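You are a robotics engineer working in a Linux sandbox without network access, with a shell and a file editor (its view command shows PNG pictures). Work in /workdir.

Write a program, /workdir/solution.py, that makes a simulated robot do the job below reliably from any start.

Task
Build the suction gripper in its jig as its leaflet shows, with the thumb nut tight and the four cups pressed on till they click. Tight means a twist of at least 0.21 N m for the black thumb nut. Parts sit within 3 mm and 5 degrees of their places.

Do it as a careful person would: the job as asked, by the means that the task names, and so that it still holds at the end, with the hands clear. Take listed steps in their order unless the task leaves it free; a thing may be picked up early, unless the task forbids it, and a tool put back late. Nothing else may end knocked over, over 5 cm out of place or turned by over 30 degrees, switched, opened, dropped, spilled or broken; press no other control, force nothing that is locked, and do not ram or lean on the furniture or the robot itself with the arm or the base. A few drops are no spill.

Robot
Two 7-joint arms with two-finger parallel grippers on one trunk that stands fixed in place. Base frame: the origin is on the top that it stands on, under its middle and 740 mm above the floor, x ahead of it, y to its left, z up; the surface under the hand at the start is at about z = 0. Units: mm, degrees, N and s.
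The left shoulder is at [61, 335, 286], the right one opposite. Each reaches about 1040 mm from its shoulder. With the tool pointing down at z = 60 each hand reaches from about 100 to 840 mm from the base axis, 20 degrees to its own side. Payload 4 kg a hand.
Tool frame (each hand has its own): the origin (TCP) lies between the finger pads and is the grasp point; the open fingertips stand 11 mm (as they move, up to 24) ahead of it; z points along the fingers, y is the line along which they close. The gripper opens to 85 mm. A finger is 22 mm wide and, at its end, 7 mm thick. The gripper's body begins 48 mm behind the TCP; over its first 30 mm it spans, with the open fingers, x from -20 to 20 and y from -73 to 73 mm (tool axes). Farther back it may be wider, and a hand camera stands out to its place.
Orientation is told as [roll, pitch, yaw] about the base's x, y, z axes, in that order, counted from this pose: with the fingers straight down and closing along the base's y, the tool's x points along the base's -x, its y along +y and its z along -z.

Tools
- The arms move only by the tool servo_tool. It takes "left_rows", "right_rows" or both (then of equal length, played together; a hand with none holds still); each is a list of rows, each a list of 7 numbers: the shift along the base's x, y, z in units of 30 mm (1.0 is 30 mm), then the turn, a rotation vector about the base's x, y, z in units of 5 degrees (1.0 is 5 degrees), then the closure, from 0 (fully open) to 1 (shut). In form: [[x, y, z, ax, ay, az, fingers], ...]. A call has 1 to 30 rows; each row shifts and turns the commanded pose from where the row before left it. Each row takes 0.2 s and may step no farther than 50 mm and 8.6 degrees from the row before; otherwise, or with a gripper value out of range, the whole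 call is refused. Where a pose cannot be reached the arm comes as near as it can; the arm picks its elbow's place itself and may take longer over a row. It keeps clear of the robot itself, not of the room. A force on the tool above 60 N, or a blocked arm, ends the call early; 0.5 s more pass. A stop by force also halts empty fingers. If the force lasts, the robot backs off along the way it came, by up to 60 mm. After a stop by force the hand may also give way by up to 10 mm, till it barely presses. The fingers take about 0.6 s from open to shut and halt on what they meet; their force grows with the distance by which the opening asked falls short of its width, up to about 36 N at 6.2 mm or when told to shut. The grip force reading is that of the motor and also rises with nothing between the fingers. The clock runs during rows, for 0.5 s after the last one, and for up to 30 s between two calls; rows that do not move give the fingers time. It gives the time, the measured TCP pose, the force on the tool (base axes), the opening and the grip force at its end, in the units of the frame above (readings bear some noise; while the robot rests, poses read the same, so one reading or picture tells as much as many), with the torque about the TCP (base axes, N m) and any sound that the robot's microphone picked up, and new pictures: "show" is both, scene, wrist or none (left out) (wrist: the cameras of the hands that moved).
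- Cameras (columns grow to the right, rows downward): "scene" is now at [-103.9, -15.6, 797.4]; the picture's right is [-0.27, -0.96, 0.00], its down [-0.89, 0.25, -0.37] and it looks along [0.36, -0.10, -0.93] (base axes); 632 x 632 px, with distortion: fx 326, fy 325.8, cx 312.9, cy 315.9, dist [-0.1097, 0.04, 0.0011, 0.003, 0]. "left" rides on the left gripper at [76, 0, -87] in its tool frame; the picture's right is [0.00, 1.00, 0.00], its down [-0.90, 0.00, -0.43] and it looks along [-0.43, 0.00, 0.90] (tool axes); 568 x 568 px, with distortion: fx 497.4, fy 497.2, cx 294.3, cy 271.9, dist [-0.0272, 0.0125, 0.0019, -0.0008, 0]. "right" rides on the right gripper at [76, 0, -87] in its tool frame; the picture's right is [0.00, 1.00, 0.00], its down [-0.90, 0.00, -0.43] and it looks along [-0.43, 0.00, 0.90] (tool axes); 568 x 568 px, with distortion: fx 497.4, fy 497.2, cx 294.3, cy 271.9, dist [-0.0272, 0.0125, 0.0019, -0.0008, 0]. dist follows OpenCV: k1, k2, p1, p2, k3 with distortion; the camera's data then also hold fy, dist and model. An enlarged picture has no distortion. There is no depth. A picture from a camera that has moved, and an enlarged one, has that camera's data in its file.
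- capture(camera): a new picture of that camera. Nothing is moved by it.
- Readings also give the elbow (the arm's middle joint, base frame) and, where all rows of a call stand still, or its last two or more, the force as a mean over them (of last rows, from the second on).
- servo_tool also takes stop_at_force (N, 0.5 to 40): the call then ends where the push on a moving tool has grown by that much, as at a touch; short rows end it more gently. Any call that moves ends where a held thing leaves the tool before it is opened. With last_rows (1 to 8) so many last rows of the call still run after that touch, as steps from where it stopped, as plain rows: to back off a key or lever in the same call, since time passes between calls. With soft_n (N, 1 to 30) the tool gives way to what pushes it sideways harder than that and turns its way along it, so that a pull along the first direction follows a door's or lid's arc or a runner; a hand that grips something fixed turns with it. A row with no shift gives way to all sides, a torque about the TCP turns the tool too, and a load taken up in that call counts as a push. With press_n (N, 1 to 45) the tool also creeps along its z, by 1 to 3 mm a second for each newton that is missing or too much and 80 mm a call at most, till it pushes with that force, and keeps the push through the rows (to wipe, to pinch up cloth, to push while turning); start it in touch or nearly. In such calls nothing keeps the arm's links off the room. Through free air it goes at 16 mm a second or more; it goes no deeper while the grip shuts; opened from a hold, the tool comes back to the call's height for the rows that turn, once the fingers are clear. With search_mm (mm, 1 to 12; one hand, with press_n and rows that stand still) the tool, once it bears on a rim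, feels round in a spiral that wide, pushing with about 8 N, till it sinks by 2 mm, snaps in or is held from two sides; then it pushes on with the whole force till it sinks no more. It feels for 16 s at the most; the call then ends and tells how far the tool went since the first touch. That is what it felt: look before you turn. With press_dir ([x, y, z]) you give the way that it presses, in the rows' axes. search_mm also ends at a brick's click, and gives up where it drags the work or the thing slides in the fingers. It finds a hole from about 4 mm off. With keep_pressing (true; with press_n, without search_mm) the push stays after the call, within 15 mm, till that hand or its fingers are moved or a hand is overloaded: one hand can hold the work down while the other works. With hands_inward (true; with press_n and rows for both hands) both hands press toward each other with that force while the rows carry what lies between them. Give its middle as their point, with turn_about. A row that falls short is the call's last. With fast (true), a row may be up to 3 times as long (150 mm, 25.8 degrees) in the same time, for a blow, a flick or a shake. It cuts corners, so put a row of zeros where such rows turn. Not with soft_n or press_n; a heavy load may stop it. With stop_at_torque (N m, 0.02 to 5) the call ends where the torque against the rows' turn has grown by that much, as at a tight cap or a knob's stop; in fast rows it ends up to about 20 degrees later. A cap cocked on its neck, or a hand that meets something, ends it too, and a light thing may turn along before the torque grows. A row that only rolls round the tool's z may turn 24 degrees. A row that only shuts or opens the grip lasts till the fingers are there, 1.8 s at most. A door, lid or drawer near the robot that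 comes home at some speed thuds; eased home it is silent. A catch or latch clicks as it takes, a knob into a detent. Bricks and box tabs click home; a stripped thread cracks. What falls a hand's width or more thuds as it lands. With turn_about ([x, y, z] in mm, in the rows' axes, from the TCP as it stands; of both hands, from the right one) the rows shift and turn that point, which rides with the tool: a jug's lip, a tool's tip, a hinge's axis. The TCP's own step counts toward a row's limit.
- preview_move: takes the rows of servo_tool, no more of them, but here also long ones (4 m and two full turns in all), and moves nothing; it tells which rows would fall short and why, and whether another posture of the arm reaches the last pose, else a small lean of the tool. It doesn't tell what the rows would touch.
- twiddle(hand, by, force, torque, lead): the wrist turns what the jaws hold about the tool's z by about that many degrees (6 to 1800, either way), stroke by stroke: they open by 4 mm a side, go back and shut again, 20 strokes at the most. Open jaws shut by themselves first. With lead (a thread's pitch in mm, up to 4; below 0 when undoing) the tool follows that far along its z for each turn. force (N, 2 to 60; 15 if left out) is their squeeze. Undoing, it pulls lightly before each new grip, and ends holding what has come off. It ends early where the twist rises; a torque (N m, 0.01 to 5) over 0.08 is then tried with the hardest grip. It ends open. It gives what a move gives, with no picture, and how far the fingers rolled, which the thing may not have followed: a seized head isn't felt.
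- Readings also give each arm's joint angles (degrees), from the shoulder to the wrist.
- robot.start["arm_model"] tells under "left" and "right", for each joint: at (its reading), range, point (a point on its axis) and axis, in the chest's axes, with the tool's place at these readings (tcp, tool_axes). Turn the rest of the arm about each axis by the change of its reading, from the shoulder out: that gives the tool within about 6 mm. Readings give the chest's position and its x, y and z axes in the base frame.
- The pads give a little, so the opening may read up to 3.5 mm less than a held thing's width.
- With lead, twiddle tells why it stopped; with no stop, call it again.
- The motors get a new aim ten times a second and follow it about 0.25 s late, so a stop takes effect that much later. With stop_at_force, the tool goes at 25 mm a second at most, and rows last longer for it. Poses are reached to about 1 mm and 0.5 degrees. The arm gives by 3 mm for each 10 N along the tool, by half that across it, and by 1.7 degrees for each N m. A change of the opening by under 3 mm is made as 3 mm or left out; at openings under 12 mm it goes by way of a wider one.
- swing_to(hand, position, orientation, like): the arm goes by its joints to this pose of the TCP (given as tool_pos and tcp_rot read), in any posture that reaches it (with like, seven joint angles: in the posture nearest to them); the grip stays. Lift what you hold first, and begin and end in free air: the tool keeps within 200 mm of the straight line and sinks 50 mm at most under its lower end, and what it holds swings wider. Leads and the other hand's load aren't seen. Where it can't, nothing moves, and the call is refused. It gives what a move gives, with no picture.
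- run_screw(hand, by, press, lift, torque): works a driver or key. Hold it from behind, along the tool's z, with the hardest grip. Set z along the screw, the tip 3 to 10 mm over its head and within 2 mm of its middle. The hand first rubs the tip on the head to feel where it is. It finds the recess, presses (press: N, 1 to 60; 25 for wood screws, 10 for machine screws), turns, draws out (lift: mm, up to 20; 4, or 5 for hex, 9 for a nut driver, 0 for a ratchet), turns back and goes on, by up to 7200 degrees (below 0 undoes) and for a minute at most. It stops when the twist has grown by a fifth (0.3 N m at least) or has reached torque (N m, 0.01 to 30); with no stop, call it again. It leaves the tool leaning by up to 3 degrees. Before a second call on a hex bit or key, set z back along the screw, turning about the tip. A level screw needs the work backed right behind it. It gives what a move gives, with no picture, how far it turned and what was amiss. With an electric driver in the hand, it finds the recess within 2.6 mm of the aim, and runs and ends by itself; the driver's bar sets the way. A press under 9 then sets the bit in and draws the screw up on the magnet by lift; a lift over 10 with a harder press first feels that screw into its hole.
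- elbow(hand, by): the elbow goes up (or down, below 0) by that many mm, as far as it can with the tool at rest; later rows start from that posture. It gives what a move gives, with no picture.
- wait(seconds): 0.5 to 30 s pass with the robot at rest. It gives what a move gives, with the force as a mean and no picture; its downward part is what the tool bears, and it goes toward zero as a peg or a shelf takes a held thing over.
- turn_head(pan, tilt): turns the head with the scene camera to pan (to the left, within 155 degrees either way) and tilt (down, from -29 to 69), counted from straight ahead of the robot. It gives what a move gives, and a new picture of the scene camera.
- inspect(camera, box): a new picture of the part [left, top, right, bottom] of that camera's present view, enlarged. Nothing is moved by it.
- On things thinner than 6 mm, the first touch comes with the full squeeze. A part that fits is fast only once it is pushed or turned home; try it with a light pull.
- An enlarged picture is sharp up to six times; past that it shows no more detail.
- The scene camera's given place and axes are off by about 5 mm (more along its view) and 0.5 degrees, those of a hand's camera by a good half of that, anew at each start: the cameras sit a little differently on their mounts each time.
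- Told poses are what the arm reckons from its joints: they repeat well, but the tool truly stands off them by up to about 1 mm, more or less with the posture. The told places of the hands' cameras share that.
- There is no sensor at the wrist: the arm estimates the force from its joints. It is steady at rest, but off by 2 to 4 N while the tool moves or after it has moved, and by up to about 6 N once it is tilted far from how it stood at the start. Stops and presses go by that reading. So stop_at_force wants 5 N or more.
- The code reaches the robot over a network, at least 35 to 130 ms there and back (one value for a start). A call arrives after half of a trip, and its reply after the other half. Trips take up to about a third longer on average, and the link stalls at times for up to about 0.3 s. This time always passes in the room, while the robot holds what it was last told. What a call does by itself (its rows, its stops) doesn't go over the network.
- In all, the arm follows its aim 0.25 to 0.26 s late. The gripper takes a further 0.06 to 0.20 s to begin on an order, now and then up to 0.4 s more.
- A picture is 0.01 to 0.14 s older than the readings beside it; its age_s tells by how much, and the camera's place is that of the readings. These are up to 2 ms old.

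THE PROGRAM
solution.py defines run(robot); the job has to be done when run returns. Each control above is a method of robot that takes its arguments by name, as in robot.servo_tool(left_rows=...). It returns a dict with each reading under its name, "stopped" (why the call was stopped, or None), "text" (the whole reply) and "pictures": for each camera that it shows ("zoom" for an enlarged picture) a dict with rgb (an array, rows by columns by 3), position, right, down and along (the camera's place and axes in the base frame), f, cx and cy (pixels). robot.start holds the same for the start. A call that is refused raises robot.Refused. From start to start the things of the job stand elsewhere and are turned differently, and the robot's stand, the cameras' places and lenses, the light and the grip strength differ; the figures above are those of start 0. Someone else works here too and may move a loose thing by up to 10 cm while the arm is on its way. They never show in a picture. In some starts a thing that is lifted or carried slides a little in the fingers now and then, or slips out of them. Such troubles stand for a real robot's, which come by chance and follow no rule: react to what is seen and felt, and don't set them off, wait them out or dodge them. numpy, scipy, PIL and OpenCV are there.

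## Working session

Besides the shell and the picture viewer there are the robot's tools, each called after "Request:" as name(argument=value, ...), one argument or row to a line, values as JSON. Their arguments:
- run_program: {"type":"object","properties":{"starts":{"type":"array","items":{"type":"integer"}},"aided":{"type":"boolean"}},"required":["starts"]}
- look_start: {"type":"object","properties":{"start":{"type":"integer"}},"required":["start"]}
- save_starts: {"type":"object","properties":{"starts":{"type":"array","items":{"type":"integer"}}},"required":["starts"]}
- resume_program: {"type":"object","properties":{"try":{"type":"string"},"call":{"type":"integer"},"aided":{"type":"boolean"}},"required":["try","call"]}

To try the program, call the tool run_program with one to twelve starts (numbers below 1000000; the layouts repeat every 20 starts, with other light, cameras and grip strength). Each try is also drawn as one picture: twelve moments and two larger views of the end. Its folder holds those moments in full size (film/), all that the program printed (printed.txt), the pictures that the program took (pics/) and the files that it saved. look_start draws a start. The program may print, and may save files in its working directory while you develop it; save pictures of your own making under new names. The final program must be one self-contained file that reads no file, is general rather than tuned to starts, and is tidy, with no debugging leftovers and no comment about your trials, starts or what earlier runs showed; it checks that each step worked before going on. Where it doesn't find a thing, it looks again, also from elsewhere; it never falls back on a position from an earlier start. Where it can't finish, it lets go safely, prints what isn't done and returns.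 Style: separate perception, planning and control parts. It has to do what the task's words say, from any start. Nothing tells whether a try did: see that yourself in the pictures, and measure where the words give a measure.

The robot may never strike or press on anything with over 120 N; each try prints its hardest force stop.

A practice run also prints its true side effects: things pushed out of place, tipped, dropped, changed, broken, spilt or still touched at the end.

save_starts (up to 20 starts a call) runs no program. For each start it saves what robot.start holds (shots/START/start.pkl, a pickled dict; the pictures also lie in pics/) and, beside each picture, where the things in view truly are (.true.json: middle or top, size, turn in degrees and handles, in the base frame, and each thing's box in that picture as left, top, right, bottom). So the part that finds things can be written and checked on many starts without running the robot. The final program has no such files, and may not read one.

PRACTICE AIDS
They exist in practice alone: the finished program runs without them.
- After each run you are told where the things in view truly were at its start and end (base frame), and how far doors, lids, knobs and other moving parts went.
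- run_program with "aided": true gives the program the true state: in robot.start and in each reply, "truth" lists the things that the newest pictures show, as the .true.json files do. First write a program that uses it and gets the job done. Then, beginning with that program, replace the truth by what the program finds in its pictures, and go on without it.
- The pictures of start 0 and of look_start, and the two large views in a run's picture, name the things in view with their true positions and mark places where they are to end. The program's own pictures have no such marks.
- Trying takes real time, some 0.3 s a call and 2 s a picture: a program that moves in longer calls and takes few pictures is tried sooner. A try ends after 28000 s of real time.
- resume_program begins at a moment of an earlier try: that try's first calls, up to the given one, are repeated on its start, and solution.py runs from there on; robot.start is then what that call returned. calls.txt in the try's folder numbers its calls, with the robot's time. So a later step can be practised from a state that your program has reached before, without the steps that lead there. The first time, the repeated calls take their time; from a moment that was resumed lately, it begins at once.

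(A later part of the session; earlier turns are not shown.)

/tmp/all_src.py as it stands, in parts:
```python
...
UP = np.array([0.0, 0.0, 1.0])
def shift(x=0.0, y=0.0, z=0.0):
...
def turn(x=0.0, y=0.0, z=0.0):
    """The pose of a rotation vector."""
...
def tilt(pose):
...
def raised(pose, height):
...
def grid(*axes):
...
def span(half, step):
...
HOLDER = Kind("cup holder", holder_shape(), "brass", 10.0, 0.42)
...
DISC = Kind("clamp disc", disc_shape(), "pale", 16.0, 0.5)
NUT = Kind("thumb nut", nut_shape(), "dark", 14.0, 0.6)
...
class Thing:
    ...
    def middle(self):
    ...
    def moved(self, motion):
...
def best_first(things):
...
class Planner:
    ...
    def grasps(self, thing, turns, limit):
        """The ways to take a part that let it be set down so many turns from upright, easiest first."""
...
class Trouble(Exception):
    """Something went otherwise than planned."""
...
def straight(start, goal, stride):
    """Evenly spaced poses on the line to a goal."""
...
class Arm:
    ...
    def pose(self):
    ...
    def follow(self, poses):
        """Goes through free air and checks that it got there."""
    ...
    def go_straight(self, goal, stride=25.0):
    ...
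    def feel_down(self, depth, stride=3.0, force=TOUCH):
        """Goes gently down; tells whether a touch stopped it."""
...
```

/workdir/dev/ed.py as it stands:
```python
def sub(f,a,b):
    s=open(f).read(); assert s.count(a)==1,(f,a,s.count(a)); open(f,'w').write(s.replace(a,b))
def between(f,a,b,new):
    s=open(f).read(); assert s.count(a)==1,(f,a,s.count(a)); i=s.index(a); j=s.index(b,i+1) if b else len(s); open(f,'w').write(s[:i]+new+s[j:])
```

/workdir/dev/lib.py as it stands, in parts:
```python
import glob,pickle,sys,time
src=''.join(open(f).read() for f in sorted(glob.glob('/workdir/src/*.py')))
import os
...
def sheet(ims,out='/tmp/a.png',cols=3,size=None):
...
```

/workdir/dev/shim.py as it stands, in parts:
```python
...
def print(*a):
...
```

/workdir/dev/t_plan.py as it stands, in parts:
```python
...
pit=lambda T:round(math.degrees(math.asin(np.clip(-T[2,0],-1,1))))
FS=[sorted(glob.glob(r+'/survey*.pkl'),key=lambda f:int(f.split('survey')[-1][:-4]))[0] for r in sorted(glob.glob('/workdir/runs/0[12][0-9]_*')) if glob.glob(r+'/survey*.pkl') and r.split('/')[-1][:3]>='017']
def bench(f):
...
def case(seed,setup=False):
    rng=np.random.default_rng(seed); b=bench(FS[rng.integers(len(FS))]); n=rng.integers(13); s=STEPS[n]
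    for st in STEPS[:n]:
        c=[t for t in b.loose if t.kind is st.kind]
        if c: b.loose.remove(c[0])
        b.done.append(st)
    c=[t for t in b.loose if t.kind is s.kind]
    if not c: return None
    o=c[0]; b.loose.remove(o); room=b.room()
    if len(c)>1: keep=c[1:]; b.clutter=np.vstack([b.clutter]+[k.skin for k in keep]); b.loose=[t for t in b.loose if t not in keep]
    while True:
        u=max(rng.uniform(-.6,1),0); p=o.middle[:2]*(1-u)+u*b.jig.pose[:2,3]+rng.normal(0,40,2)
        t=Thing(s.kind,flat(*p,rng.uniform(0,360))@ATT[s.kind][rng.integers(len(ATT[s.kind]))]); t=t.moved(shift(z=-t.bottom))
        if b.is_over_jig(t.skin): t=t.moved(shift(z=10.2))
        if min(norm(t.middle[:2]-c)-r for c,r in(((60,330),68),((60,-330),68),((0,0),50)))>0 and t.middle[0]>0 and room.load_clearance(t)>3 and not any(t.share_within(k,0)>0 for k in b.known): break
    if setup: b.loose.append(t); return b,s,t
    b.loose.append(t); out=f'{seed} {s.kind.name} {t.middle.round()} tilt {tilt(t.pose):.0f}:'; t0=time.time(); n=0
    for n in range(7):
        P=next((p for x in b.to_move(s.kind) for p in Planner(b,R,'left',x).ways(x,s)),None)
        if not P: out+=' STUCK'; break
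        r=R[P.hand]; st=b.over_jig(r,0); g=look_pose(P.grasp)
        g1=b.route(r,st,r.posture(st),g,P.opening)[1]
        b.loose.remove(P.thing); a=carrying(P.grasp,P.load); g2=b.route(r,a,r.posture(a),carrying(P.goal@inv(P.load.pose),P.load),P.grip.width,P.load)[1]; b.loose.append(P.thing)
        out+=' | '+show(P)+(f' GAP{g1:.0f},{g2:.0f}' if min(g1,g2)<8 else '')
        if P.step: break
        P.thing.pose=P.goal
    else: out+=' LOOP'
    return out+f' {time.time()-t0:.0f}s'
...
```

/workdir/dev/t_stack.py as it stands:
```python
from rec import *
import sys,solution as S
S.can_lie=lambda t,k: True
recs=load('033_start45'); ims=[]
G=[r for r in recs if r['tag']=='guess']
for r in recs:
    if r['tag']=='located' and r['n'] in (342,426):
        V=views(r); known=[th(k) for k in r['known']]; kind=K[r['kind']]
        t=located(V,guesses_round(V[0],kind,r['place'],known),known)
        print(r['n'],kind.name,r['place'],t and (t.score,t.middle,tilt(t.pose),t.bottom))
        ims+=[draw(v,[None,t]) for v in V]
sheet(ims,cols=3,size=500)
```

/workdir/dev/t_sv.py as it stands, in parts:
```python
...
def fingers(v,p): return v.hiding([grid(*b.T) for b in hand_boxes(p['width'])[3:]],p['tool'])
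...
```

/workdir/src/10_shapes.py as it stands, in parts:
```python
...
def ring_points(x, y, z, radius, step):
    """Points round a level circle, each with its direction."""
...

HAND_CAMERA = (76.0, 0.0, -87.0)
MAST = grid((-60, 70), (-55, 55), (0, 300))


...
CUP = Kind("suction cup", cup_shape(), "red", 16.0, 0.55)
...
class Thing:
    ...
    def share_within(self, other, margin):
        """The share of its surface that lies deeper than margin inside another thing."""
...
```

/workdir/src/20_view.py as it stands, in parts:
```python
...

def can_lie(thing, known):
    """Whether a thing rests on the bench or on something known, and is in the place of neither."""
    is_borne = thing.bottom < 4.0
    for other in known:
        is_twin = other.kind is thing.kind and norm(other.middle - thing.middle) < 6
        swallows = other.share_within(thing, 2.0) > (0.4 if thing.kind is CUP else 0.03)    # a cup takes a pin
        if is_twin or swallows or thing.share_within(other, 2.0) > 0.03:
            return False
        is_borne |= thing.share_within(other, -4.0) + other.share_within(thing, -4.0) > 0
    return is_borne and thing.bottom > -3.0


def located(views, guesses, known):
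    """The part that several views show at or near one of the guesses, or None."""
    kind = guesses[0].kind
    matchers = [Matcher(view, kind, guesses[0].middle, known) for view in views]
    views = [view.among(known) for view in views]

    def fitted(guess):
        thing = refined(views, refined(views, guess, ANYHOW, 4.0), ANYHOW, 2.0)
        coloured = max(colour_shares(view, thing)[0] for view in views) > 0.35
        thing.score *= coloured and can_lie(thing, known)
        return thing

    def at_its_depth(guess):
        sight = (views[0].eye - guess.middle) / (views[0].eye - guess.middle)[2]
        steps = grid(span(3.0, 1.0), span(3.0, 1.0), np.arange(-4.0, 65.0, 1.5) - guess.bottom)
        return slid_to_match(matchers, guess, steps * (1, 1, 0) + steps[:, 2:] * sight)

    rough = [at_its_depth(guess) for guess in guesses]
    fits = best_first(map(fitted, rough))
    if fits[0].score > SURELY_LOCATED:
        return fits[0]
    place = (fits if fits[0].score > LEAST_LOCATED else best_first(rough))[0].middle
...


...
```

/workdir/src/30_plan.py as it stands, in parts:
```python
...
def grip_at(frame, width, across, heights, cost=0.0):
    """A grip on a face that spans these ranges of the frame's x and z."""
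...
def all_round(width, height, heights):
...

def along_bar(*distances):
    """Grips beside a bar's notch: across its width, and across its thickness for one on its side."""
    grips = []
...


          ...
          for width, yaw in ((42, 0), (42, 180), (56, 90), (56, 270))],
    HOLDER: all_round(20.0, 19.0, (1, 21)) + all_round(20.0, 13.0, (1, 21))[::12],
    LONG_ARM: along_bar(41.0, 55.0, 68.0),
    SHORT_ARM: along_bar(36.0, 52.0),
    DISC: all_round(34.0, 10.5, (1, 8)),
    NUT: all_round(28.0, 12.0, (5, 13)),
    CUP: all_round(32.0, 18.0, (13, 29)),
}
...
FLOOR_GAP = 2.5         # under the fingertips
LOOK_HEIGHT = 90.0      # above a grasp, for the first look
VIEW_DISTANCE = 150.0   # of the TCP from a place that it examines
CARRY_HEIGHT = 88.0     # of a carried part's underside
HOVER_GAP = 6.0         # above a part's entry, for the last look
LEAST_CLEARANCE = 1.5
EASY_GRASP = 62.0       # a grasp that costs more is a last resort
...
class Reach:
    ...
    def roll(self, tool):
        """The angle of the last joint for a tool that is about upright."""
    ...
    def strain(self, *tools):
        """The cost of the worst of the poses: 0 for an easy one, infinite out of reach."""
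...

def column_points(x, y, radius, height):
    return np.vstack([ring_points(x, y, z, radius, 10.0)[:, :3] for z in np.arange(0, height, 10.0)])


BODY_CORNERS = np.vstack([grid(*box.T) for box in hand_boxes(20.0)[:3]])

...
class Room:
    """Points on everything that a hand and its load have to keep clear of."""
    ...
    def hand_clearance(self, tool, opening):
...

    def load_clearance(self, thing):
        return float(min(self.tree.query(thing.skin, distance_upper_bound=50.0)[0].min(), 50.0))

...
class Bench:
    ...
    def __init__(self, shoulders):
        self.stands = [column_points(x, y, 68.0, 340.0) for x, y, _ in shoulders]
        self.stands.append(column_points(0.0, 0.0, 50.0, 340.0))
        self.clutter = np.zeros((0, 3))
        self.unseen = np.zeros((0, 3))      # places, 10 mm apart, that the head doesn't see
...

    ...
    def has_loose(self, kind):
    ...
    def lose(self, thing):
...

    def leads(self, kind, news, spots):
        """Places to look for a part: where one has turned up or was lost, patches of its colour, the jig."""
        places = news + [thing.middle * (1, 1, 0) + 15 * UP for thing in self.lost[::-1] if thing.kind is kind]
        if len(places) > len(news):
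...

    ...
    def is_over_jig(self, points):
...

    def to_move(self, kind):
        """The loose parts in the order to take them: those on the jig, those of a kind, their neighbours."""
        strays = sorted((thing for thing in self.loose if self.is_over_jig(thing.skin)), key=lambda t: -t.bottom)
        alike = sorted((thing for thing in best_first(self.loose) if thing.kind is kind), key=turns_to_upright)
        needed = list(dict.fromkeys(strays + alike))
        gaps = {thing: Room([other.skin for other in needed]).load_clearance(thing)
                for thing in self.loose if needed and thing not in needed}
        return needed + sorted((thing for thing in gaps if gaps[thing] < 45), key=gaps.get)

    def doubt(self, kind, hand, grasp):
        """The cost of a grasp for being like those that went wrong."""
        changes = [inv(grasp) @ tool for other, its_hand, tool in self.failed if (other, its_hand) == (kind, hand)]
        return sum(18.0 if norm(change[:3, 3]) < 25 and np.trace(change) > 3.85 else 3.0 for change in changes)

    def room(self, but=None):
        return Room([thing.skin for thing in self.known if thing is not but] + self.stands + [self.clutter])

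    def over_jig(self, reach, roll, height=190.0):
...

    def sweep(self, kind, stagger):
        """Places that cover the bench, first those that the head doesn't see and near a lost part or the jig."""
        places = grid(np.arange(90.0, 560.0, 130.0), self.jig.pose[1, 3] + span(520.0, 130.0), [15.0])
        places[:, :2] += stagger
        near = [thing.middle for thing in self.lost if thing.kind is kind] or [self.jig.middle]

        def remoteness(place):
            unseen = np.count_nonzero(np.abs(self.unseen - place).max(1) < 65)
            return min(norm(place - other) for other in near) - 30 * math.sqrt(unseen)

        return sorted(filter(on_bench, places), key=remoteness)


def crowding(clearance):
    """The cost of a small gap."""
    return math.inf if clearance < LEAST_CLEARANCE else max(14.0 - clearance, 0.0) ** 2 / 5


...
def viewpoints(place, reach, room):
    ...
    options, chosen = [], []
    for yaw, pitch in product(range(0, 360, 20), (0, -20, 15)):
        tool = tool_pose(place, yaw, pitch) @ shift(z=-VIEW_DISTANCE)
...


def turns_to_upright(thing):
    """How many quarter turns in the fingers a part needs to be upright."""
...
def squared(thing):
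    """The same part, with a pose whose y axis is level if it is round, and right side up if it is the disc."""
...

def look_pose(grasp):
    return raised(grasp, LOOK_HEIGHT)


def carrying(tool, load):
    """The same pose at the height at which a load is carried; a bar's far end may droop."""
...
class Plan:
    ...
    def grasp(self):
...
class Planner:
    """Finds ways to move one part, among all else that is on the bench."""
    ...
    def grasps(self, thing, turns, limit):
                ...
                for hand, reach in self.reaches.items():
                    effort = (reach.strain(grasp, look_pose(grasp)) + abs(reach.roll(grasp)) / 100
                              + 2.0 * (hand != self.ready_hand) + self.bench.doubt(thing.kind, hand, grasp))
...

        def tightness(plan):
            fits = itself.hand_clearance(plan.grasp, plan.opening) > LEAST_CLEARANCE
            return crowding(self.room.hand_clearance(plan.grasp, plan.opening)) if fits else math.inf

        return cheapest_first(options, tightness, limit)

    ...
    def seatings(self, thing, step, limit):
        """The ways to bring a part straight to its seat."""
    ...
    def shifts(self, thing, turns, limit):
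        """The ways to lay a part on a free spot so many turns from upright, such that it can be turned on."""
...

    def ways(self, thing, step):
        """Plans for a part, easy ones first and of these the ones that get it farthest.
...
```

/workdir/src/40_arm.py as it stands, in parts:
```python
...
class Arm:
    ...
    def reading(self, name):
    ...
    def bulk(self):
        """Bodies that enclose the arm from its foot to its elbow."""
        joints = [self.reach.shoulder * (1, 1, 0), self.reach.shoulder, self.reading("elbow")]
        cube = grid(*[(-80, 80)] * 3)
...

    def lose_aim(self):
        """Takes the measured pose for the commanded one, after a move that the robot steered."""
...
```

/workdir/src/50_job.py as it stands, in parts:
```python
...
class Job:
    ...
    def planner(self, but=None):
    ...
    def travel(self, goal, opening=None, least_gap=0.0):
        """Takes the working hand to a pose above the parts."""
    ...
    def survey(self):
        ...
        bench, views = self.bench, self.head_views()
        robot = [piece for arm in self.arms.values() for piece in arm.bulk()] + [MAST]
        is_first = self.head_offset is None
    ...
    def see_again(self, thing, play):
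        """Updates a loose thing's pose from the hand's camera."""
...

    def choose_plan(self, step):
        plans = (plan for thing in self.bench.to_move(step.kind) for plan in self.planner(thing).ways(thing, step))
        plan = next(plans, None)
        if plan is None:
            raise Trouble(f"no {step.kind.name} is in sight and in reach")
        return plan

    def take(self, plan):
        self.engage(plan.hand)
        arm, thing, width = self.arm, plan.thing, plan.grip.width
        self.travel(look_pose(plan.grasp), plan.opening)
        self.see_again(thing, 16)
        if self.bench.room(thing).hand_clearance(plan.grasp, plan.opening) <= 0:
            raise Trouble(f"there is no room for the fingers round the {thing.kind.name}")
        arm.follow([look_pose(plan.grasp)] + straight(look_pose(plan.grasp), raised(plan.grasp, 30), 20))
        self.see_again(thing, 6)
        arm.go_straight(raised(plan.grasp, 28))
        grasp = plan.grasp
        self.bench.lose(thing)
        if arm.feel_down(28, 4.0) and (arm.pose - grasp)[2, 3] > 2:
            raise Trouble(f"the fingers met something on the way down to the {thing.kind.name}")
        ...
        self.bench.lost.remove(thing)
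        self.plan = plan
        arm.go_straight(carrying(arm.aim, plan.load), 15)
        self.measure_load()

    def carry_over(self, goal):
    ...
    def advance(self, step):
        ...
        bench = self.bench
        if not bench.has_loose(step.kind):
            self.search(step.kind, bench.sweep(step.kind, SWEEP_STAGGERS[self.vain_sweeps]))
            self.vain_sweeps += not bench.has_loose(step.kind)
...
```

View /tmp/a.png

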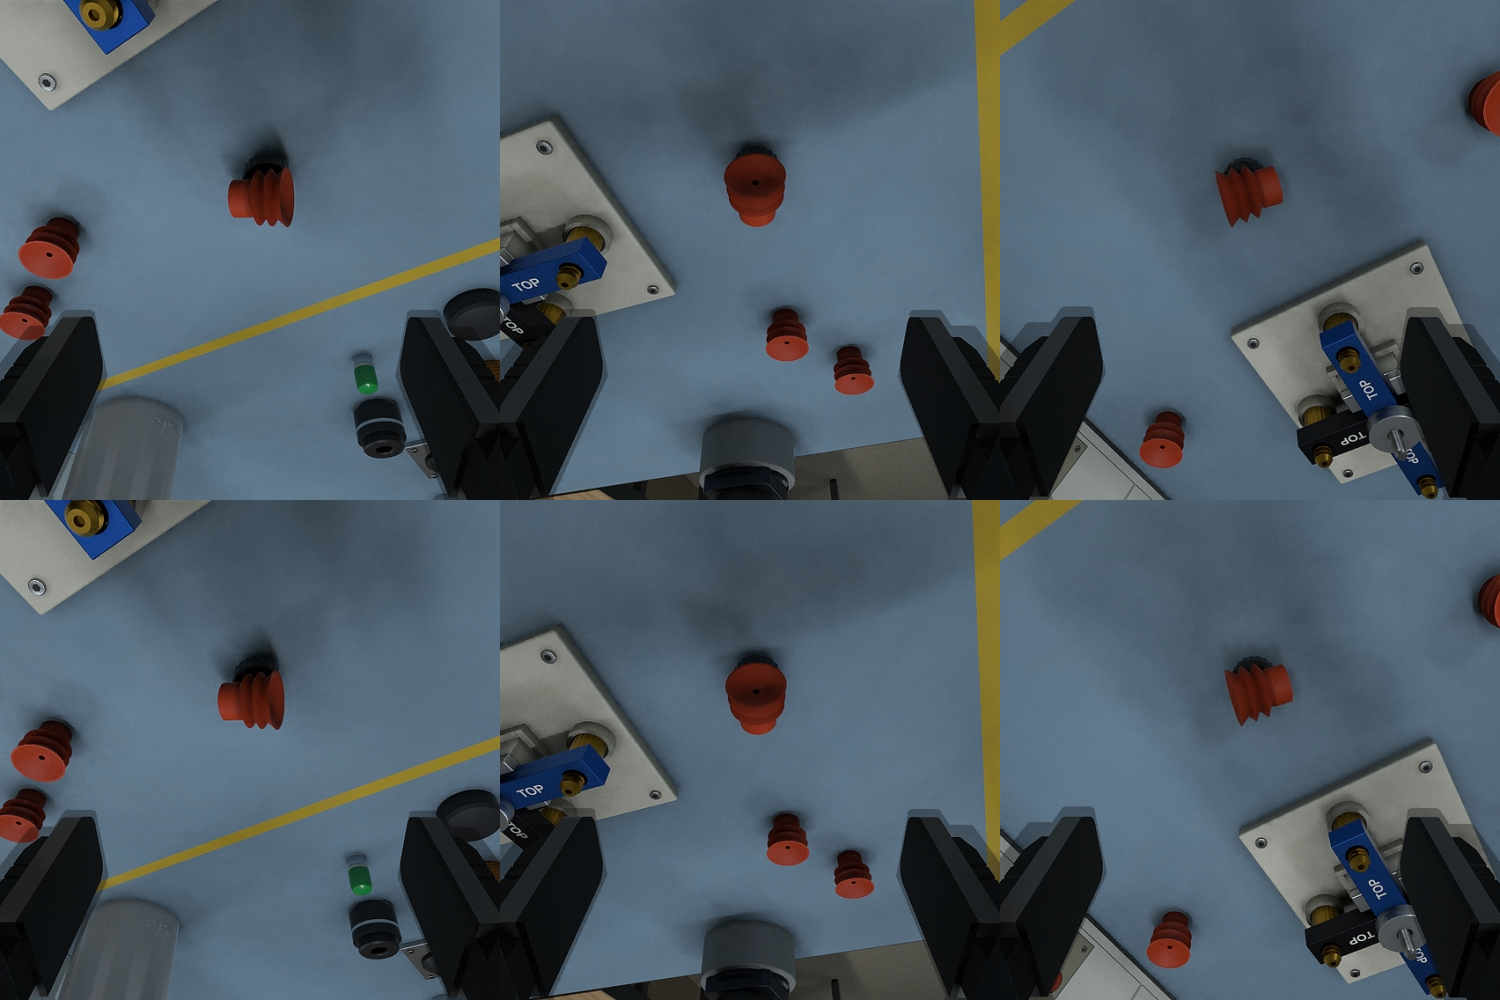

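```bash
cd /workdir/dev && head -12 fits.py; head -20 base.py; sed -i 's/^import sys,solution as S/G_=located.__wrapped__.__globals__ if hasattr(located,"__wrapped__") else located.__globals__/; s/^S.can_lie=.*/G_["can_lie"]=lambda t,k: True/' t_stack.py; python3 t_stack.py
```

```text
from lib import *
from PIL import Image
import os
K={k.name:k for k in list(KN.values())+[JIG]}
def picmap(run):
    N=[int(l.split()[0]) for l in open(run+'/log.txt') if ' inspect ' in l and not l.startswith('#')]
    return dict(zip(N,sorted(glob.glob(run+'/pics/*_zoom.png'),key=lambda f:int(f.split('/')[-1].split('_')[0]))))
def load(run,only=None):
    M=picmap(run)
    F=pickle.load(open(run+'/fits.pkl','rb'))
    F=[f for f in F if only is None or only(f)]
    for f in F:
import numpy as np, cv2, math, pickle, time
from scipy.spatial.transform import Rotation as Rot
R0=np.diag([-1.,1.,-1.])
def rot_of(rpy): return Rot.from_euler('xyz',rpy,degrees=True).as_matrix()@R0
def rpy_of(R): return Rot.from_matrix(R@R0.T).as_euler('xyz',degrees=True)
class H:
    def __init__(s,robot):
        s.r=robot; s.last=robot.start; s.grip={'left':0.,'right':0.}
    def pose(s,h): return np.array(s.last[h+'_tool_pos'],float), rot_of(s.last[h+'_tcp_rot'])
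    def upd(s,r): s.last={**s.last,**r}; return r
    def move(s,h,p,R=None,step=45,grip=None,**kw):
        p0,Ra=s.pose(h)
        if R is None: R=Ra
        if grip is not None: s.grip[h]=grip
        d=np.array(p,float)-p0; rv=Rot.from_matrix(R@Ra.T).as_rotvec(degrees=True)
        n=max(1,int(math.ceil(np.linalg.norm(d)/step)),int(math.ceil(np.linalg.norm(rv)/8)))
        rows=[list(d/n/30)+list(rv/n/5)+[s.grip[h]]]*n
        for i in range(0,n,30):
            r=s.upd(s.r.servo_tool(**{h+'_rows':rows[i:i+30]},**kw))
        return r
342 suction cup [ 319.97 -128.35   15.  ] (np.float64(0.7177140136071234), array([ 322.34, -129.72,   27.84]), 76.3535746607495, np.float64(13.236607978579185))
426 thumb nut [ 325.   -129.98   15.  ] None
```

```bash
cd /workdir/dev && cat > e1.py <<'E'
from ed import *
S='/workdir/src/'
# ---- the robot's stands
sub(S+'10_shapes.py','''HAND_CAMERA = (76.0, 0.0, -87.0)
MAST = grid((-60, 70), (-55, 55), (0, 300))
''','''def column_points(x, y, radius, low, high):
    return np.vstack([ring_points(x, y, z, radius, 6.0)[:, :3] for z in np.arange(low, high, 8.0)])


HAND_CAMERA = (76.0, 0.0, -87.0)
POST_RADIUS, JOINT_RADIUS = 47.0, 68.0  # of the post that an arm stands on, and round its shoulder and elbow
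MAST = column_points(0.0, 0.0, 50.0, 0.0, 340.0)
MAST_BRACKET = grid(np.linspace(-60, 78, 18), np.linspace(-26, 26, 7), (82, 94, 106))
''')
between(S+'30_plan.py','def column_points','BODY_CORNERS','')
sub(S+'30_plan.py','''        self.stands = [column_points(x, y, 68.0, 340.0) for x, y, _ in shoulders]
        self.stands.append(column_points(0.0, 0.0, 50.0, 340.0))
''','''        self.stands = [MAST, MAST_BRACKET]
        for x, y, z in shoulders:
            self.stands += [column_points(x, y, POST_RADIUS, 0.0, z - JOINT_RADIUS),
                            column_points(x, y, JOINT_RADIUS, z - JOINT_RADIUS, z + JOINT_RADIUS)]
''')
between(S+'40_arm.py','        joints = [self.reach.shoulder * (1, 1, 0)','    def lose_aim','''        shoulder, corners = self.reach.shoulder, grid((-1, 1), (-0.4, 0.4), (-0.4, 0.4))
        ball = JOINT_RADIUS * np.vstack([np.roll(corners, count, 1) for count in range(3)])
        return [column_points(*shoulder[:2], POST_RADIUS + 5, 0.0, shoulder[2]),
                np.vstack([ball + shoulder, ball + self.reading("elbow")])]

''')
sub(S+'50_job.py','for piece in arm.bulk()] + [MAST]','for piece in arm.bulk()] + [MAST, MAST_BRACKET]')
# ---- parts that lie on parts
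between(S+'20_view.py','def can_lie','def located','''def plausibility(thing, known):
    """1 for a thing that rests on the bench or on something known, and is in the place of neither.

    It is less for one that may lie on another part, and 0 for one that can't be there.
    """
    is_borne = thing.bottom < 4.0
    for other in known:
        is_twin = other.kind is thing.kind and norm(other.middle - thing.middle) < 6
        swallows = other.share_within(thing, 2.0) > (0.4 if thing.kind is CUP else 0.03)    # a cup takes a pin
        if is_twin or swallows or thing.share_within(other, 2.0) > 0.03:
            return 0.0
        is_borne |= thing.share_within(other, -4.0) + other.share_within(thing, -4.0) > 0
    return (thing.bottom > -3.0) * (1.0 if is_borne else 0.8 * (thing.bottom < 35.0))


''')
sub(S+'20_view.py','thing.score *= coloured and can_lie(thing, known)','thing.score *= coloured * plausibility(thing, known)')
sub(S+'30_plan.py','''            fits = itself.hand_clearance(plan.grasp, plan.opening) > LEAST_CLEARANCE
            return crowding(self.room.hand_clearance(plan.grasp, plan.opening)) if fits else math.inf
''','''            fits = itself.hand_clearance(plan.grasp, plan.opening) > LEAST_CLEARANCE
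            return crowding(self.room.grasp_clearance(plan)) if fits else math.inf
''')
sub(S+'30_plan.py','''    def load_clearance(self, thing):''','''    def grasp_clearance(self, plan):
        """The least gap round the hand, open and shut, at a plan's grasp."""
        return min(self.hand_clearance(plan.grasp, opening) for opening in (plan.opening, plan.grip.width - 4))

    def load_clearance(self, thing):''')
sub(S+'50_job.py','if self.bench.room(thing).hand_clearance(plan.grasp, plan.opening) <= 0:','if self.bench.room(thing).grasp_clearance(plan) <= 0:')
sub(S+'30_plan.py','product(range(0, 360, 20), (0, -20, 15))','product(range(0, 360, 20), (0, -20, 15, -40))')
E
python3 e1.py; cd ..; ./build.sh; cat dev/lib.py | head -12; cat dev/t_lie.py dev/t_sv.py
```

```text
2271 solution.py
import glob,pickle,sys,time
src=''.join(open(f).read() for f in sorted(glob.glob('/workdir/src/*.py')))
import os
if not os.path.exists('/tmp/all_src.py') or open('/tmp/all_src.py').read()!=src: open('/tmp/all_src.py','w').write(src)
sys.path.insert(0,'/tmp')
from all_src import *
KN={'gripper hub':HUB,'brass cup holder':HOLDER,'long blue arm':LONG_ARM,'short black arm':SHORT_ARM,'clamp disc':DISC,'black thumb nut':NUT,'red suction cup':CUP}
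def things(truth):
    return [Thing(KN[t['name']],flat(t['centre'][0],t['centre'][1],t['yaw'])) for t in truth if t['name'] in KN]
def sheet(ims,out='/tmp/a.png',cols=3,size=None):
    ims=[cv2.resize(i,(size,size),interpolation=cv2.INTER_AREA) if size else i for i in ims]
    ims=[np.dstack([i]*3) if i.ndim==2 else i for i in ims]
from rec import *
for run in sorted(glob.glob('/workdir/runs/02[1-4]*')):
    try: recs=load(run.split('/')[-1])
    except Exception as e: print(run,e); continue
    for r in recs:
        if r['tag']=='located' and r['out']:
            t=th(r['out']); k=[th(o) for o in r['known']]
            if not can_lie(t,k) or t.bottom>3: print(run[-12:],r['n'],t.kind.name,round(t.score,2),round(t.bottom,1),can_lie(t,k))
from lib import *
ims=[]
def fingers(v,p): return v.hiding([grid(*b.T) for b in hand_boxes(p['width'])[3:]],p['tool'])
for f in sorted(glob.glob('/workdir/runs/008*/data.pkl'))[int(sys.argv[1]):int(sys.argv[2])]:
    d=pickle.load(open(f,'rb')); T=things(d['truth'])+[Thing(JIG,flat(*d['jig'][:2],90))]
    for p in d['pics'][:2]:
        v=View.of(p['pic']); s='';t0=time.time()
        for k,n in ((JIG,1),(CUP,4),(HOLDER,4),(LONG_ARM,1),(SHORT_ARM,1),(NUT,1),(HUB,1),(DISC,1)):
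            F=found_anywhere(v,k,n); v=v.without(F,2)
            s+=' '+k.name[-4:]+str([(round(t.score,2) if min(norm(t.pose[:2,3]-u.pose[:2,3]) for u in T if u.kind is k)<18 else -round(t.score,2)) for t in F])
            if k is JIG and F: J=F[0]
        print(f[-12:-9],s,round(time.time()-t0,1))
    corr={}
    for h in('left','right'):
        P=[p for p in d['pics'] if p['tag']=='jig' and p['cam']==h]; V=[fingers(View.of(p['pic']),p) for p in P]; t0=time.time()
        F=[found_near(v,JIG,[J.pose@turn(z=a) for a in(-2,0,2)],25) for v in V]
        m=Thing(JIG,flat(*np.mean([t.pose[:2,3] for t in F],0),heading(F[0].pose)))
        corr[h],sup=camera_correction(V,m); print(' ',h,np.round(corr[h][:3,3],1),np.round(rotation_vector(corr[h]),2),round(sup,2),[round(t.score,2) for t in F],round(time.time()-t0,1))
    s=''
    for p in d['pics']:
        if p['tag']!='look': continue
        v=fingers(View.of(p['pic'],corr[p['cam']]),p); u=min(T,key=lambda t:norm(t.pose[:2,3]-p['tool'][:2,3]))
        t=found_near(v,u.kind,[shift(7,-6)@u.pose@turn(z=a*u.kind.yaw_step+1) for a in((-1,0,1) if u.kind.yaw_step else [0])],30)
        s+=f' {u.kind.name[-4:]} {t.score:.2f} {np.round((t.pose-u.pose)[:2,3],1)}'
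        im=v.rgb.copy(); im[v.hidden]//=2; im[v.hidden]+=np.uint8([0,40,0])
        for q in v.edges_of(t.kind.shape,t.pose)[1]: cv2.circle(im,tuple(np.rint(q).astype(int)),1,(0,255,0))
        if u.kind in (HUB,DISC,NUT,SHORT_ARM): ims.append(im)
    print(' ',s)
sheet(ims[:12],cols=4,size=400)
```

```bash
cd /workdir/dev && cat > e2.py <<'E'
from ed import *
S='/workdir/src/'
between(S+'30_plan.py','    def to_move(self, kind):','    def doubt','''    def to_move(self, kind):
        """Groups of loose parts to take: first those on the jig or on each other, then those of a kind.

        While none of the kind is known, the toppled parts stand for it, as one may hide it.
        """
        strays = [thing for thing in self.loose if thing.bottom > 4 or self.is_over_jig(thing.skin)]
        due = ([thing for thing in best_first(self.loose) if thing.kind is kind]
               or [thing for thing in self.loose if tilt(thing.pose) > 5])
        groups = sorted(strays, key=lambda thing: -thing.bottom), sorted(due, key=turns_to_upright)
        return [group + self.neighbours(group) for group in groups if group]

    def neighbours(self, things):
        room = Room([thing.skin for thing in things])
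        gaps = {other: room.load_clearance(other) for other in self.loose if other not in things}
        return sorted((other for other in gaps if gaps[other] < 45), key=gaps.get)

''')
between(S+'30_plan.py','    def ways(self, thing, step):',None,'''    def ways(self, thing, step, limit):
        """Plans for a part, first those that get it farthest: to its seat, more upright, or just aside."""
        thing.pose = squared(thing).pose
        yield from self.seatings(thing, step, limit)
        for turns in range(turns_to_upright(thing) + 1):
            yield from self.shifts(thing, turns, limit)
''')
between(S+'50_job.py','    def choose_plan','    def take(self','''    def choose_plan(self, step):
        """The first way that there is to move a part; neighbours are cleared away before a hard grasp."""
        for group, limit in product(self.bench.to_move(step.kind), (EASY_GRASP, math.inf)):
            for thing in group:
                plan = next(self.planner(thing).ways(thing, step, limit), None)
                if plan is not None:
                    return plan
        raise Trouble(f"no {step.kind.name} is in sight and in reach")

''')
sub(S+'50_job.py','''        if not bench.has_loose(step.kind):
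            self.search''','''        if not bench.to_move(step.kind):
            self.search''')
between(S+'30_plan.py','    def sweep(self, kind, stagger):','\n\ndef crowding','''    def sweep(self, kind, stagger):
        """Places that cover the bench, first those near a lost part and those that the head doesn't see."""
        places = grid(np.arange(90.0, 560.0, 130.0), self.jig.pose[1, 3] + span(520.0, 130.0), [15.0])
        places[:, :2] += stagger
        lost = self.last_places(kind)

        def remoteness(place):
            unseen = np.count_nonzero(np.abs(self.unseen - place).max(1) < 65)
            return min(norm(place - other) for other in lost or [self.jig.middle]) - 30 * math.sqrt(unseen)

        return lost[:2] + sorted(filter(on_bench, places), key=remoteness)
''')
sub(S+'30_plan.py','''    def leads(self, kind, news, spots):''','''    def last_places(self, kind):
        """Where parts of a kind were lost, the latest first."""
        return [thing.middle * (1, 1, 0) + 15 * UP for thing in self.lost[::-1] if thing.kind is kind]

    def leads(self, kind, news, spots):''')
sub(S+'30_plan.py','places = news + [thing.middle * (1, 1, 0) + 15 * UP for thing in self.lost[::-1] if thing.kind is kind]','places = news + self.last_places(kind)')
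sub('t_plan.py',"P=next((p for x in b.to_move(s.kind) for p in Planner(b,R,'left',x).ways(x,s)),None)","P=next((p for G in b.to_move(s.kind) for L in (EASY_GRASP,math.inf) for x in G for p in Planner(b,R,'left',x).ways(x,s,L)),None)")
sub('t_plan.py',"(((60,330),68),((60,-330),68),((0,0),50))","(((60,330),50),((60,-330),50),((0,0),50))")
sub('t_plan.py',"    if setup:","""    if '-r' in sys.argv and t.bottom<1 and s.kind in (CUP,NUT,HOLDER):
        a=rng.uniform(0,6.3); d=shift(math.cos(a),math.sin(a))
        for _ in range(200):
            if room.load_clearance(t.moved(d))<1.5 or t.middle[0]<10: break
            t=t.moved(d)
    if setup:""")
sub('t_plan.py',"if len(c)>1: keep=c[1:]; b.clutter=np.vstack([b.clutter]+[k.skin for k in keep]); b.loose=[t for t in b.loose if t not in keep]","if len(c)>1: keep=c[1:]; b.loose=[t for t in b.loose if t not in keep]; room=b.room()")
sub('t_plan.py',"'/workdir/runs/0[12][0-9]_*'","'/workdir/runs/0[23][0-9]_*'")
E
python3 e2.py; cd ..; ./build.sh; nproc; cd dev; time timeout 560 python3 t_plan.py 0 160 -r | cut -c1-200
```

```text
2280 solution.py
2
4 suction cup [ 539. -387.   16.] tilt 90: STUCK 2s
8 cup holder [532. -63.  10.] tilt 90: STUCK 6s
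10 suction cup [ 330. -367.   16.] tilt 90: |  cup r w32 o18 c14 p0>0 t90 |  cup l w32 o18 c16 p30>-60 t0 |  cup l w32 o18 c17 p0>0 seat GAP6,12 2s
11 cup holder [ 464. -294.   10.] tilt 90: STUCK 2s
20 cup holder [  55. -163.   10.] tilt 90: | lder l w20 o18 c12 p0>0 t90 GAP-2,-2 | lder r w20 o18 c8 p30>-60 t0 | lder r w20 o18 c9 p0>0 seat 2s
21 suction cup [46. 49. 15.] tilt 180: |  cup r w32 o18 c6 p30>-60 t90 GAP-2,19 |  cup l w32 o18 c16 p30>-60 t0 |  cup l w32 o18 c17 p0>0 seat 3s
26 short black arm [261. 156.  11.] tilt 90: |  arm l w14 o18 c230 p30>-60 t90 |  arm l w22 o18 c79 p-50>40 t0 GAP-2,21 |  arm l w22 o18 c174 p0>0 seat 2s
27 suction cup [ 65. -21.  16.] tilt 90: |  cup l w32 o18 c16 p40>-50 t0 GAP0,32 |  cup r w32 o18 c17 p0>0 seat 1s
28 suction cup [118. 300.  16.] tilt 90: STUCK 2s
29 hub [225.   0.  31.] tilt 90: | hub l w56 o18 c263 p30>-60 t0 | hub l w42 o18 c192 p0>0 seat GAP-2,25 0s
33 long blue arm [106. -65.  11.] tilt 90: STUCK 5s
35 cup holder [ 658. -328.   10.] tilt 90: | lder r w20 o18 c12 p0>0 t90 GAP18,8 | lder r w20 o18 c8 p30>-60 t0 | lder l w20 o18 c9 p0>0 seat 2s
40 suction cup [69.  0. 16.] tilt 90: STUCK 4s
52 thumb nut [ 324. -155.   13.] tilt 90: STUCK 5s
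55 suction cup [75. 64. 15.] tilt 180: |  cup l w32 o18 c9 p40>-50 t90 GAP-2,41 |  cup r w32 o18 c7 p29>-60 t0 |  cup r w32 o18 c17 p0>0 seat 2s
56 suction cup [  92. -273.   16.] tilt 90: STUCK 3s
58 cup holder [246. -58.  10.] tilt 90: |  nut l w28 o18 c8 p0>0 t0 STUCK 5s
71 cup holder [536. -72.  10.] tilt 90: STUCK 5s
72 suction cup [  31. -261.   15.] tilt 180: |  cup r w32 o18 c9 p40>-50 t90 GAP17,7 |  cup l w32 o18 c6 p38>-50 t0 |  cup l w32 o18 c17 p0>0 seat 2s
78 long blue arm [115.  -2.   7.] tilt 180: |  arm r w22 o18 c86 p-10>-10 t180 GAP7,46 |  arm l w22 o18 c91 p30>-60 t90 |  arm r w22 o18 c86 p30>-60 t0 |  arm r w22 o18 c173 p0>0 seat 6s
83 cup holder [ 448. -126.   10.] tilt 90: | lder r w20 o18 c12 p0>0 t90 | lder r w20 o18 c8 p30>-60 t0 GAP50,5 | lder l w20 o18 c8 p0>0 seat 3s
88 cup holder [526.  62.  10.] tilt 90: STUCK 6s
90 cup holder [ 365. -284.   10.] tilt 90: STUCK 2s
91 cup holder [398. 210.  10.] tilt 90: | lder r w20 o18 c8 p30>-60 t0 GAP50,5 | lder l w20 o18 c8 p0>0 seat 1s
103 cup holder [468. -76.  10.] tilt 90: STUCK 5s
110 suction cup [ 533. -296.   16.] tilt 90: STUCK 4s
112 cup holder [ 116. -229.   10.] tilt 90: |  nut l w28 o18 c8 p20>20 t0 GAP-2,19 | lder l w20 o18 c3 p0>0 t90 GAP5,50 | lder r w20 o18 c8 p30>-60 t0 | lder r w20 o18 c9 p0>0 seat 5s
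114 suction cup [ 109. -370.   16.] tilt 90: STUCK 2s
115 suction cup [ 125. -322.   16.] tilt 90: |  cup l w32 o18 c15 p20>20 t90 GAP-2,50 |  cup l w32 o18 c16 p30>-60 t0 |  cup l w32 o18 c17 p0>0 seat 2s
120 suction cup [ 171. -405.   16.] tilt 90: |  cup l w32 o18 c7 p19>20 t90 GAP3,50 |  cup r w32 o18 c7 p29>-60 t0 |  cup r w32 o18 c17 p0>0 seat 2s
123 thumb nut [ 554. -273.   13.] tilt 90: STUCK 2s
127 hub [180. 255.  28.] tilt 90: | hub r w42 o18 c359 p0>0 t90 | hub r w42 o18 c216 p-50>40 t0 GAP2,23 | hub l w42 o18 c192 p0>0 seat 1s
130 long blue arm [111.  15.   7.] tilt 180: |  cup l w32 o18 c17 p0>0 t0 |  arm l w22 o18 c91 p30>-60 t90 GAP1,39 |  arm r w22 o18 c86 p30>-60 t0 GAP43,2 |  arm r w22 o18 c174 p0>0 seat 6s
132 cup holder [  77. -264.   10.] tilt 90: | lder l w20 o18 c13 p20>20 t90 GAP-2,28 | lder r w20 o18 c7 p40>-50 t0 | lder r w20 o18 c9 p0>0 seat 2s
137 suction cup [66. -7. 16.] tilt 90: |  cup l w32 o18 c10 p40>40 t90 GAP-2,50 |  cup r w32 o18 c16 p30>-60 t0 |  cup r w32 o18 c17 p0>0 seat 4s
151 short black arm [ 74. 233.  11.] tilt 90: |  arm r w14 o18 c219 p-40>50 t90 GAP1,40 |  arm l w22 o18 c86 p30>-60 t0 |  arm r w22 o18 c173 p0>0 seat 2s
156 cup holder [ 109. -201.   10.] tilt 90: | lder l w20 o18 c9 p-20>-20 t90 GAP-2,-2 | lder l w20 o18 c9 p-60>30 t0 | lder l w20 o18 c8 p0>0 seat 2s
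159 Counter({3: 92, 2: 25, 1: 16, 0: 15, 4: 11})
real	3m3.850s
user	6m3.089s
sys	0m0.333s
```

```bash
cd /workdir/dev && cat > e3.py <<'E'
from ed import *
S='/workdir/src/'
sub(S+'30_plan.py','''def along_bar(*distances):''','''def by_the_ends(kind, half):
    """The grip that gets a round part away from something that it has rolled against."""
    length = kind.shape.high[2]
    return [grip_at(shift(z=length / 2) @ turn(x=90), length, (-half, half), (-half, half), 10.0)]


def along_bar(*distances):''')
sub(S+'30_plan.py','all_round(20.0, 13.0, (1, 21))[::12],','all_round(20.0, 13.0, (1, 21))[::12] + by_the_ends(HOLDER, 2),')
sub(S+'30_plan.py','DISC: all_round(34.0, 10.5, (1, 8)),','DISC: all_round(34.0, 10.5, (1, 8)) + by_the_ends(DISC, 10),')
sub(S+'30_plan.py','NUT: all_round(28.0, 12.0, (5, 13)),','NUT: all_round(28.0, 12.0, (5, 13)) + by_the_ends(NUT, 7),')
sub(S+'30_plan.py','CUP: all_round(32.0, 18.0, (13, 29)),','CUP: all_round(32.0, 18.0, (13, 29)) + by_the_ends(CUP, 7),')
sub(S+'30_plan.py','''        """The least gap round the hand, open and shut, at a plan's grasp."""
        return min(self.hand_clearance(plan.grasp, opening) for opening in (plan.opening, plan.grip.width - 4))
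''','''        """The least gap round the hand on its way down to a plan's grasp, and as it shuts there."""
        gap = self.hand_clearance(plan.grasp, plan.grip.width - 4)
        for height in np.linspace(0.0, LOOK_HEIGHT, 4):
            gap = gap and min(gap, self.hand_clearance(raised(plan.grasp, height), plan.opening))
        return gap
''')
E
python3 e3.py; cd ..; ./build.sh; cd dev; cat t_one.py; time timeout 570 python3 t_plan.py 0 160 -r | cut -c1-200
```

```text
2289 solution.py
from t_plan import *
for seed in map(int,sys.argv[1:]):
    b,s,t=case(seed,True); print(seed,t.kind.name,t.middle.round(),'axis',t.pose[:3,2].round(2),'jig',b.jig.pose[:2,3].round(),len(b.done),'bottom',t.bottom)
    P=Planner(b,R,'left',t); t.pose=squared(t).pose
    print([(k,len(list(P.grasps(t,k,math.inf)))) for k in (0,1)])
    d=norm(P.room.points-t.middle,axis=1); print(P.room.points[d.argmin()].round(),d.min())
8 cup holder [532. -63.  10.] tilt 90: | lder r w46 o9 c4 p30>-60 t90 GAP41,2 | lder l w20 o18 c8 p30>-60 t0 | lder r w20 o18 c8 p0>0 seat 7s
11 cup holder [ 464. -294.   10.] tilt 90: STUCK 2s
21 suction cup [46. 49. 15.] tilt 180: |  cup r w32 o18 c8 p20>20 t180 GAP3,50 |  cup l w32 o18 c9 p40>-50 t90 |  cup r w32 o18 c16 p40>-50 t0 |  cup l w32 o18 c17 p0>0 seat 8s
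27 suction cup [ 65. -21.  16.] tilt 90: STUCK 5s
28 suction cup [118. 300.  16.] tilt 90: STUCK 2s
33 long blue arm [106. -65.  11.] tilt 90: STUCK 3s
35 cup holder [ 658. -328.   10.] tilt 90: | lder r w20 o18 c12 p0>0 t90 GAP18,8 | lder r w20 o18 c8 p30>-60 t0 | lder l w20 o18 c9 p0>0 seat 2s
40 suction cup [69.  0. 16.] tilt 90: STUCK 3s
56 suction cup [  92. -273.   16.] tilt 90: STUCK 2s
72 suction cup [  31. -261.   15.] tilt 180: |  cup r w32 o18 c9 p40>-50 t90 GAP17,7 |  cup l w32 o18 c6 p38>-50 t0 |  cup l w32 o18 c17 p0>0 seat 2s
78 long blue arm [115.  -2.   7.] tilt 180: |  arm r w22 o18 c86 p-10>-10 t180 GAP7,46 |  arm l w22 o18 c91 p30>-60 t90 |  arm r w22 o18 c86 p30>-60 t0 |  arm r w22 o18 c173 p0>0 seat 5s
83 cup holder [ 448. -126.   10.] tilt 90: | lder r w20 o18 c12 p0>0 t90 | lder r w20 o18 c8 p30>-60 t0 GAP50,5 | lder l w20 o18 c8 p0>0 seat 2s
91 cup holder [398. 210.  10.] tilt 90: | lder r w20 o18 c8 p30>-60 t0 GAP50,5 | lder l w20 o18 c8 p0>0 seat 1s
103 cup holder [468. -76.  10.] tilt 90: STUCK 5s
112 cup holder [ 116. -229.   10.] tilt 90: |  nut l w28 o18 c7 p30>30 t0 GAP6,43 | lder l w20 o18 c9 p20>20 t90 GAP7,34 | lder l w20 o18 c8 p30>-60 t0 | lder l w20 o18 c9 p10>10 seat 5s
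115 suction cup [ 125. -322.   16.] tilt 90: |  cup l w32 o9 c16 p30>-60 t0 GAP2,1 |  cup l w32 o18 c17 p0>0 seat 3s
123 thumb nut [ 554. -273.   13.] tilt 90: STUCK 2s
130 long blue arm [111.  15.   7.] tilt 180: |  cup l w32 o18 c17 p0>0 t0 |  arm l w22 o9 c72 p30>-60 t90 GAP6,39 |  arm r w22 o18 c86 p30>-60 t0 GAP43,2 |  arm r w22 o18 c174 p0>0 seat 5s
132 cup holder [  77. -264.   10.] tilt 90: STUCK 2s
137 suction cup [66. -7. 16.] tilt 90: STUCK 3s
159 Counter({3: 97, 2: 24, 1: 15, 4: 13, 0: 10})
real	3m11.579s
user	6m14.771s
sys	0m0.511s
```

```bash
cd /workdir/dev && cat > e4.py <<'E'
from ed import *
S='/workdir/src/'
sub(S+'30_plan.py','''def look_pose(grasp):
    return raised(grasp, LOOK_HEIGHT)
''','''def backed_off(grasp, height=LOOK_HEIGHT):
    """A pose on the way from a grasp: straight up at first, then back along the fingers."""
    rise = min(height, LAST_STRETCH)
    return raised(grasp, rise) @ shift(z=(height - rise) / grasp[2, 2])
''')
sub(S+'30_plan.py','''LOOK_HEIGHT = 90.0      # above a grasp, for the first look
''','''LOOK_HEIGHT = 90.0      # above a grasp, for the first look
LAST_STRETCH = 30.0     # and for the second
''')
sub(S+'30_plan.py','self.hand_clearance(raised(plan.grasp, height), plan.opening)','self.hand_clearance(backed_off(plan.grasp, height), plan.opening)')
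sub(S+'30_plan.py','reach.strain(grasp, look_pose(grasp))','reach.strain(grasp, backed_off(grasp))')
sub(S+'50_job.py','self.travel(look_pose(plan.grasp), plan.opening)','self.travel(backed_off(plan.grasp), plan.opening)')
sub(S+'50_job.py','''        arm.follow([look_pose(plan.grasp)] + straight(look_pose(plan.grasp), raised(plan.grasp, 30), 20))
        self.see_again(thing, 6)
        arm.go_straight(raised(plan.grasp, 28))
        grasp = plan.grasp
        self.bench.lose(thing)
        if arm.feel_down(28, 4.0) and''','''        arm.follow([backed_off(plan.grasp, height) for height in np.linspace(LOOK_HEIGHT, LAST_STRETCH, 5)])
        self.see_again(thing, 6)
        grasp = plan.grasp
        arm.go_straight(raised(grasp, LAST_STRETCH - 2))
        self.bench.lose(thing)
        if arm.feel_down(LAST_STRETCH - 2, 4.0) and''')
sub(S+'50_job.py','''        self.plan = plan
        arm.go_straight(carrying(arm.aim, plan.load), 15)
''','''        self.plan = plan
        rise = max((carrying(arm.aim, plan.load) - arm.aim)[2, 3], LAST_STRETCH)
        arm.follow([backed_off(arm.aim, rise * k / 6) for k in range(1, 7)])
''')
sub('t_plan.py','g=look_pose(P.grasp)','g=backed_off(P.grasp)')
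sub('t_plan.py','a=carrying(P.grasp,P.load)','a=backed_off(P.grasp,(carrying(P.grasp,P.load)-P.grasp)[2,3])')
E
python3 e4.py; cd ..; ./build.sh; cd dev; time timeout 570 python3 t_plan.py 0 160 -r | cut -c1-200
```

```text
2293 solution.py
8 cup holder [532. -63.  10.] tilt 90: | lder r w46 o9 c4 p30>-60 t90 GAP50,2 | lder l w20 o18 c8 p30>-60 t0 | lder r w20 o18 c8 p0>0 seat 6s
11 cup holder [ 464. -294.   10.] tilt 90: STUCK 2s
28 suction cup [118. 300.  16.] tilt 90: STUCK 2s
33 long blue arm [106. -65.  11.] tilt 90: |  arm l w14 o18 c217 p10>10 t90 GAP4,0 |  arm l w14 o18 c230 p30>-60 t90 |  arm l w22 o18 c86 p30>-60 t0 |  arm l w22 o18 c173 p0>0 seat 4s
35 cup holder [ 658. -328.   10.] tilt 90: | lder r w20 o18 c12 p0>0 t90 GAP18,8 | lder r w20 o18 c8 p30>-60 t0 | lder l w20 o18 c9 p0>0 seat 2s
36 cup holder [  10. -108.   10.] tilt 90: | lder l w20 o18 c8 p30>-60 t0 GAP9,2 | lder r w20 o18 c8 p0>0 seat 1s
40 suction cup [69.  0. 16.] tilt 90: STUCK 3s
56 suction cup [  92. -273.   16.] tilt 90: STUCK 2s
72 suction cup [  31. -261.   15.] tilt 180: |  cup r w32 o18 c9 p40>-50 t90 GAP-2,-2 |  cup l w32 o18 c6 p38>-50 t0 |  cup l w32 o18 c17 p0>0 seat 2s
83 cup holder [ 448. -126.   10.] tilt 90: | lder r w20 o18 c12 p0>0 t90 | lder r w20 o18 c8 p30>-60 t0 GAP28,5 | lder l w20 o18 c8 p0>0 seat 2s
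91 cup holder [398. 210.  10.] tilt 90: | lder r w20 o18 c8 p30>-60 t0 GAP50,5 | lder l w20 o18 c8 p0>0 seat 1s
103 cup holder [468. -76.  10.] tilt 90: STUCK 5s
123 thumb nut [ 554. -273.   13.] tilt 90: STUCK 2s
130 long blue arm [111.  15.   7.] tilt 180: |  cup l w32 o18 c17 p0>0 t0 |  arm l w22 o18 c72 p30>-60 t90 GAP4,38 |  arm r w22 o18 c86 p30>-60 t0 GAP50,2 |  arm r w22 o18 c174 p0>0 seat 5s
159 Counter({3: 101, 2: 23, 1: 15, 4: 13, 0: 6, 5: 1})
real	3m32.665s
user	6m59.681s
sys	0m0.283s
```

```bash
cd /workdir/dev && cat > t_one.py <<'E'
from t_plan import *
ims=[]
for seed in map(int,[a for a in sys.argv[1:] if a[0]!='-']):
    b,s,t=case(seed,True); print(seed,t.kind.name,t.middle.round(),'axis',t.pose[:3,2].round(2),'jig',b.jig.pose[:2,3].round(),len(b.done),'bottom',t.bottom)
    P=Planner(b,R,'left',t); t.pose=squared(t).pose
    print([(k,len(list(P.grasps(t,k,math.inf)))) for k in (0,1)])
    im=np.full((400,400,3),255,np.uint8)
    for pts,c in ((P.room.points,None),(t.skin,(255,0,0))):
        for p in pts[np.argsort(-pts[:,2])]:
            q=(p-t.middle)*2
            if p[2]<110: cv2.circle(im,(int(200-q[1]),int(200-q[0])),1,c or (int(p[2]*2),)*3,-1)
    ims.append(im)
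sheet(ims,cols=3)
E
python3 t_one.py -r 11 28 40 56 103 123
```

```text
11 cup holder [ 464. -294.   10.] axis [0.6 0.8 0. ] jig [320.   1.] 1 bottom 0.0
[(0, 0), (1, 0)]
28 suction cup [118. 300.  16.] axis [0.9  0.44 0.  ] jig [319. -51.] 11 bottom 0.0
[(0, 0), (1, 0)]
40 suction cup [69.  0. 16.] axis [-0.37 -0.93  0.  ] jig [270.   1.] 9 bottom 0.0
[(0, 0), (1, 0)]
56 suction cup [  92. -273.   16.] axis [-0.96 -0.27  0.  ] jig [319. -49.] 9 bottom 0.0
[(0, 0), (1, 0)]
103 cup holder [468. -76.  10.] axis [ 0.63 -0.78  0.  ] jig [270.   1.] 4 bottom 0.0
[(0, 0), (1, 0)]
123 thumb nut [ 554. -273.   13.] axis [0.45 0.89 0.  ] jig [319. -50.] 8 bottom 0.0
[(0, 0), (1, 0)]
```

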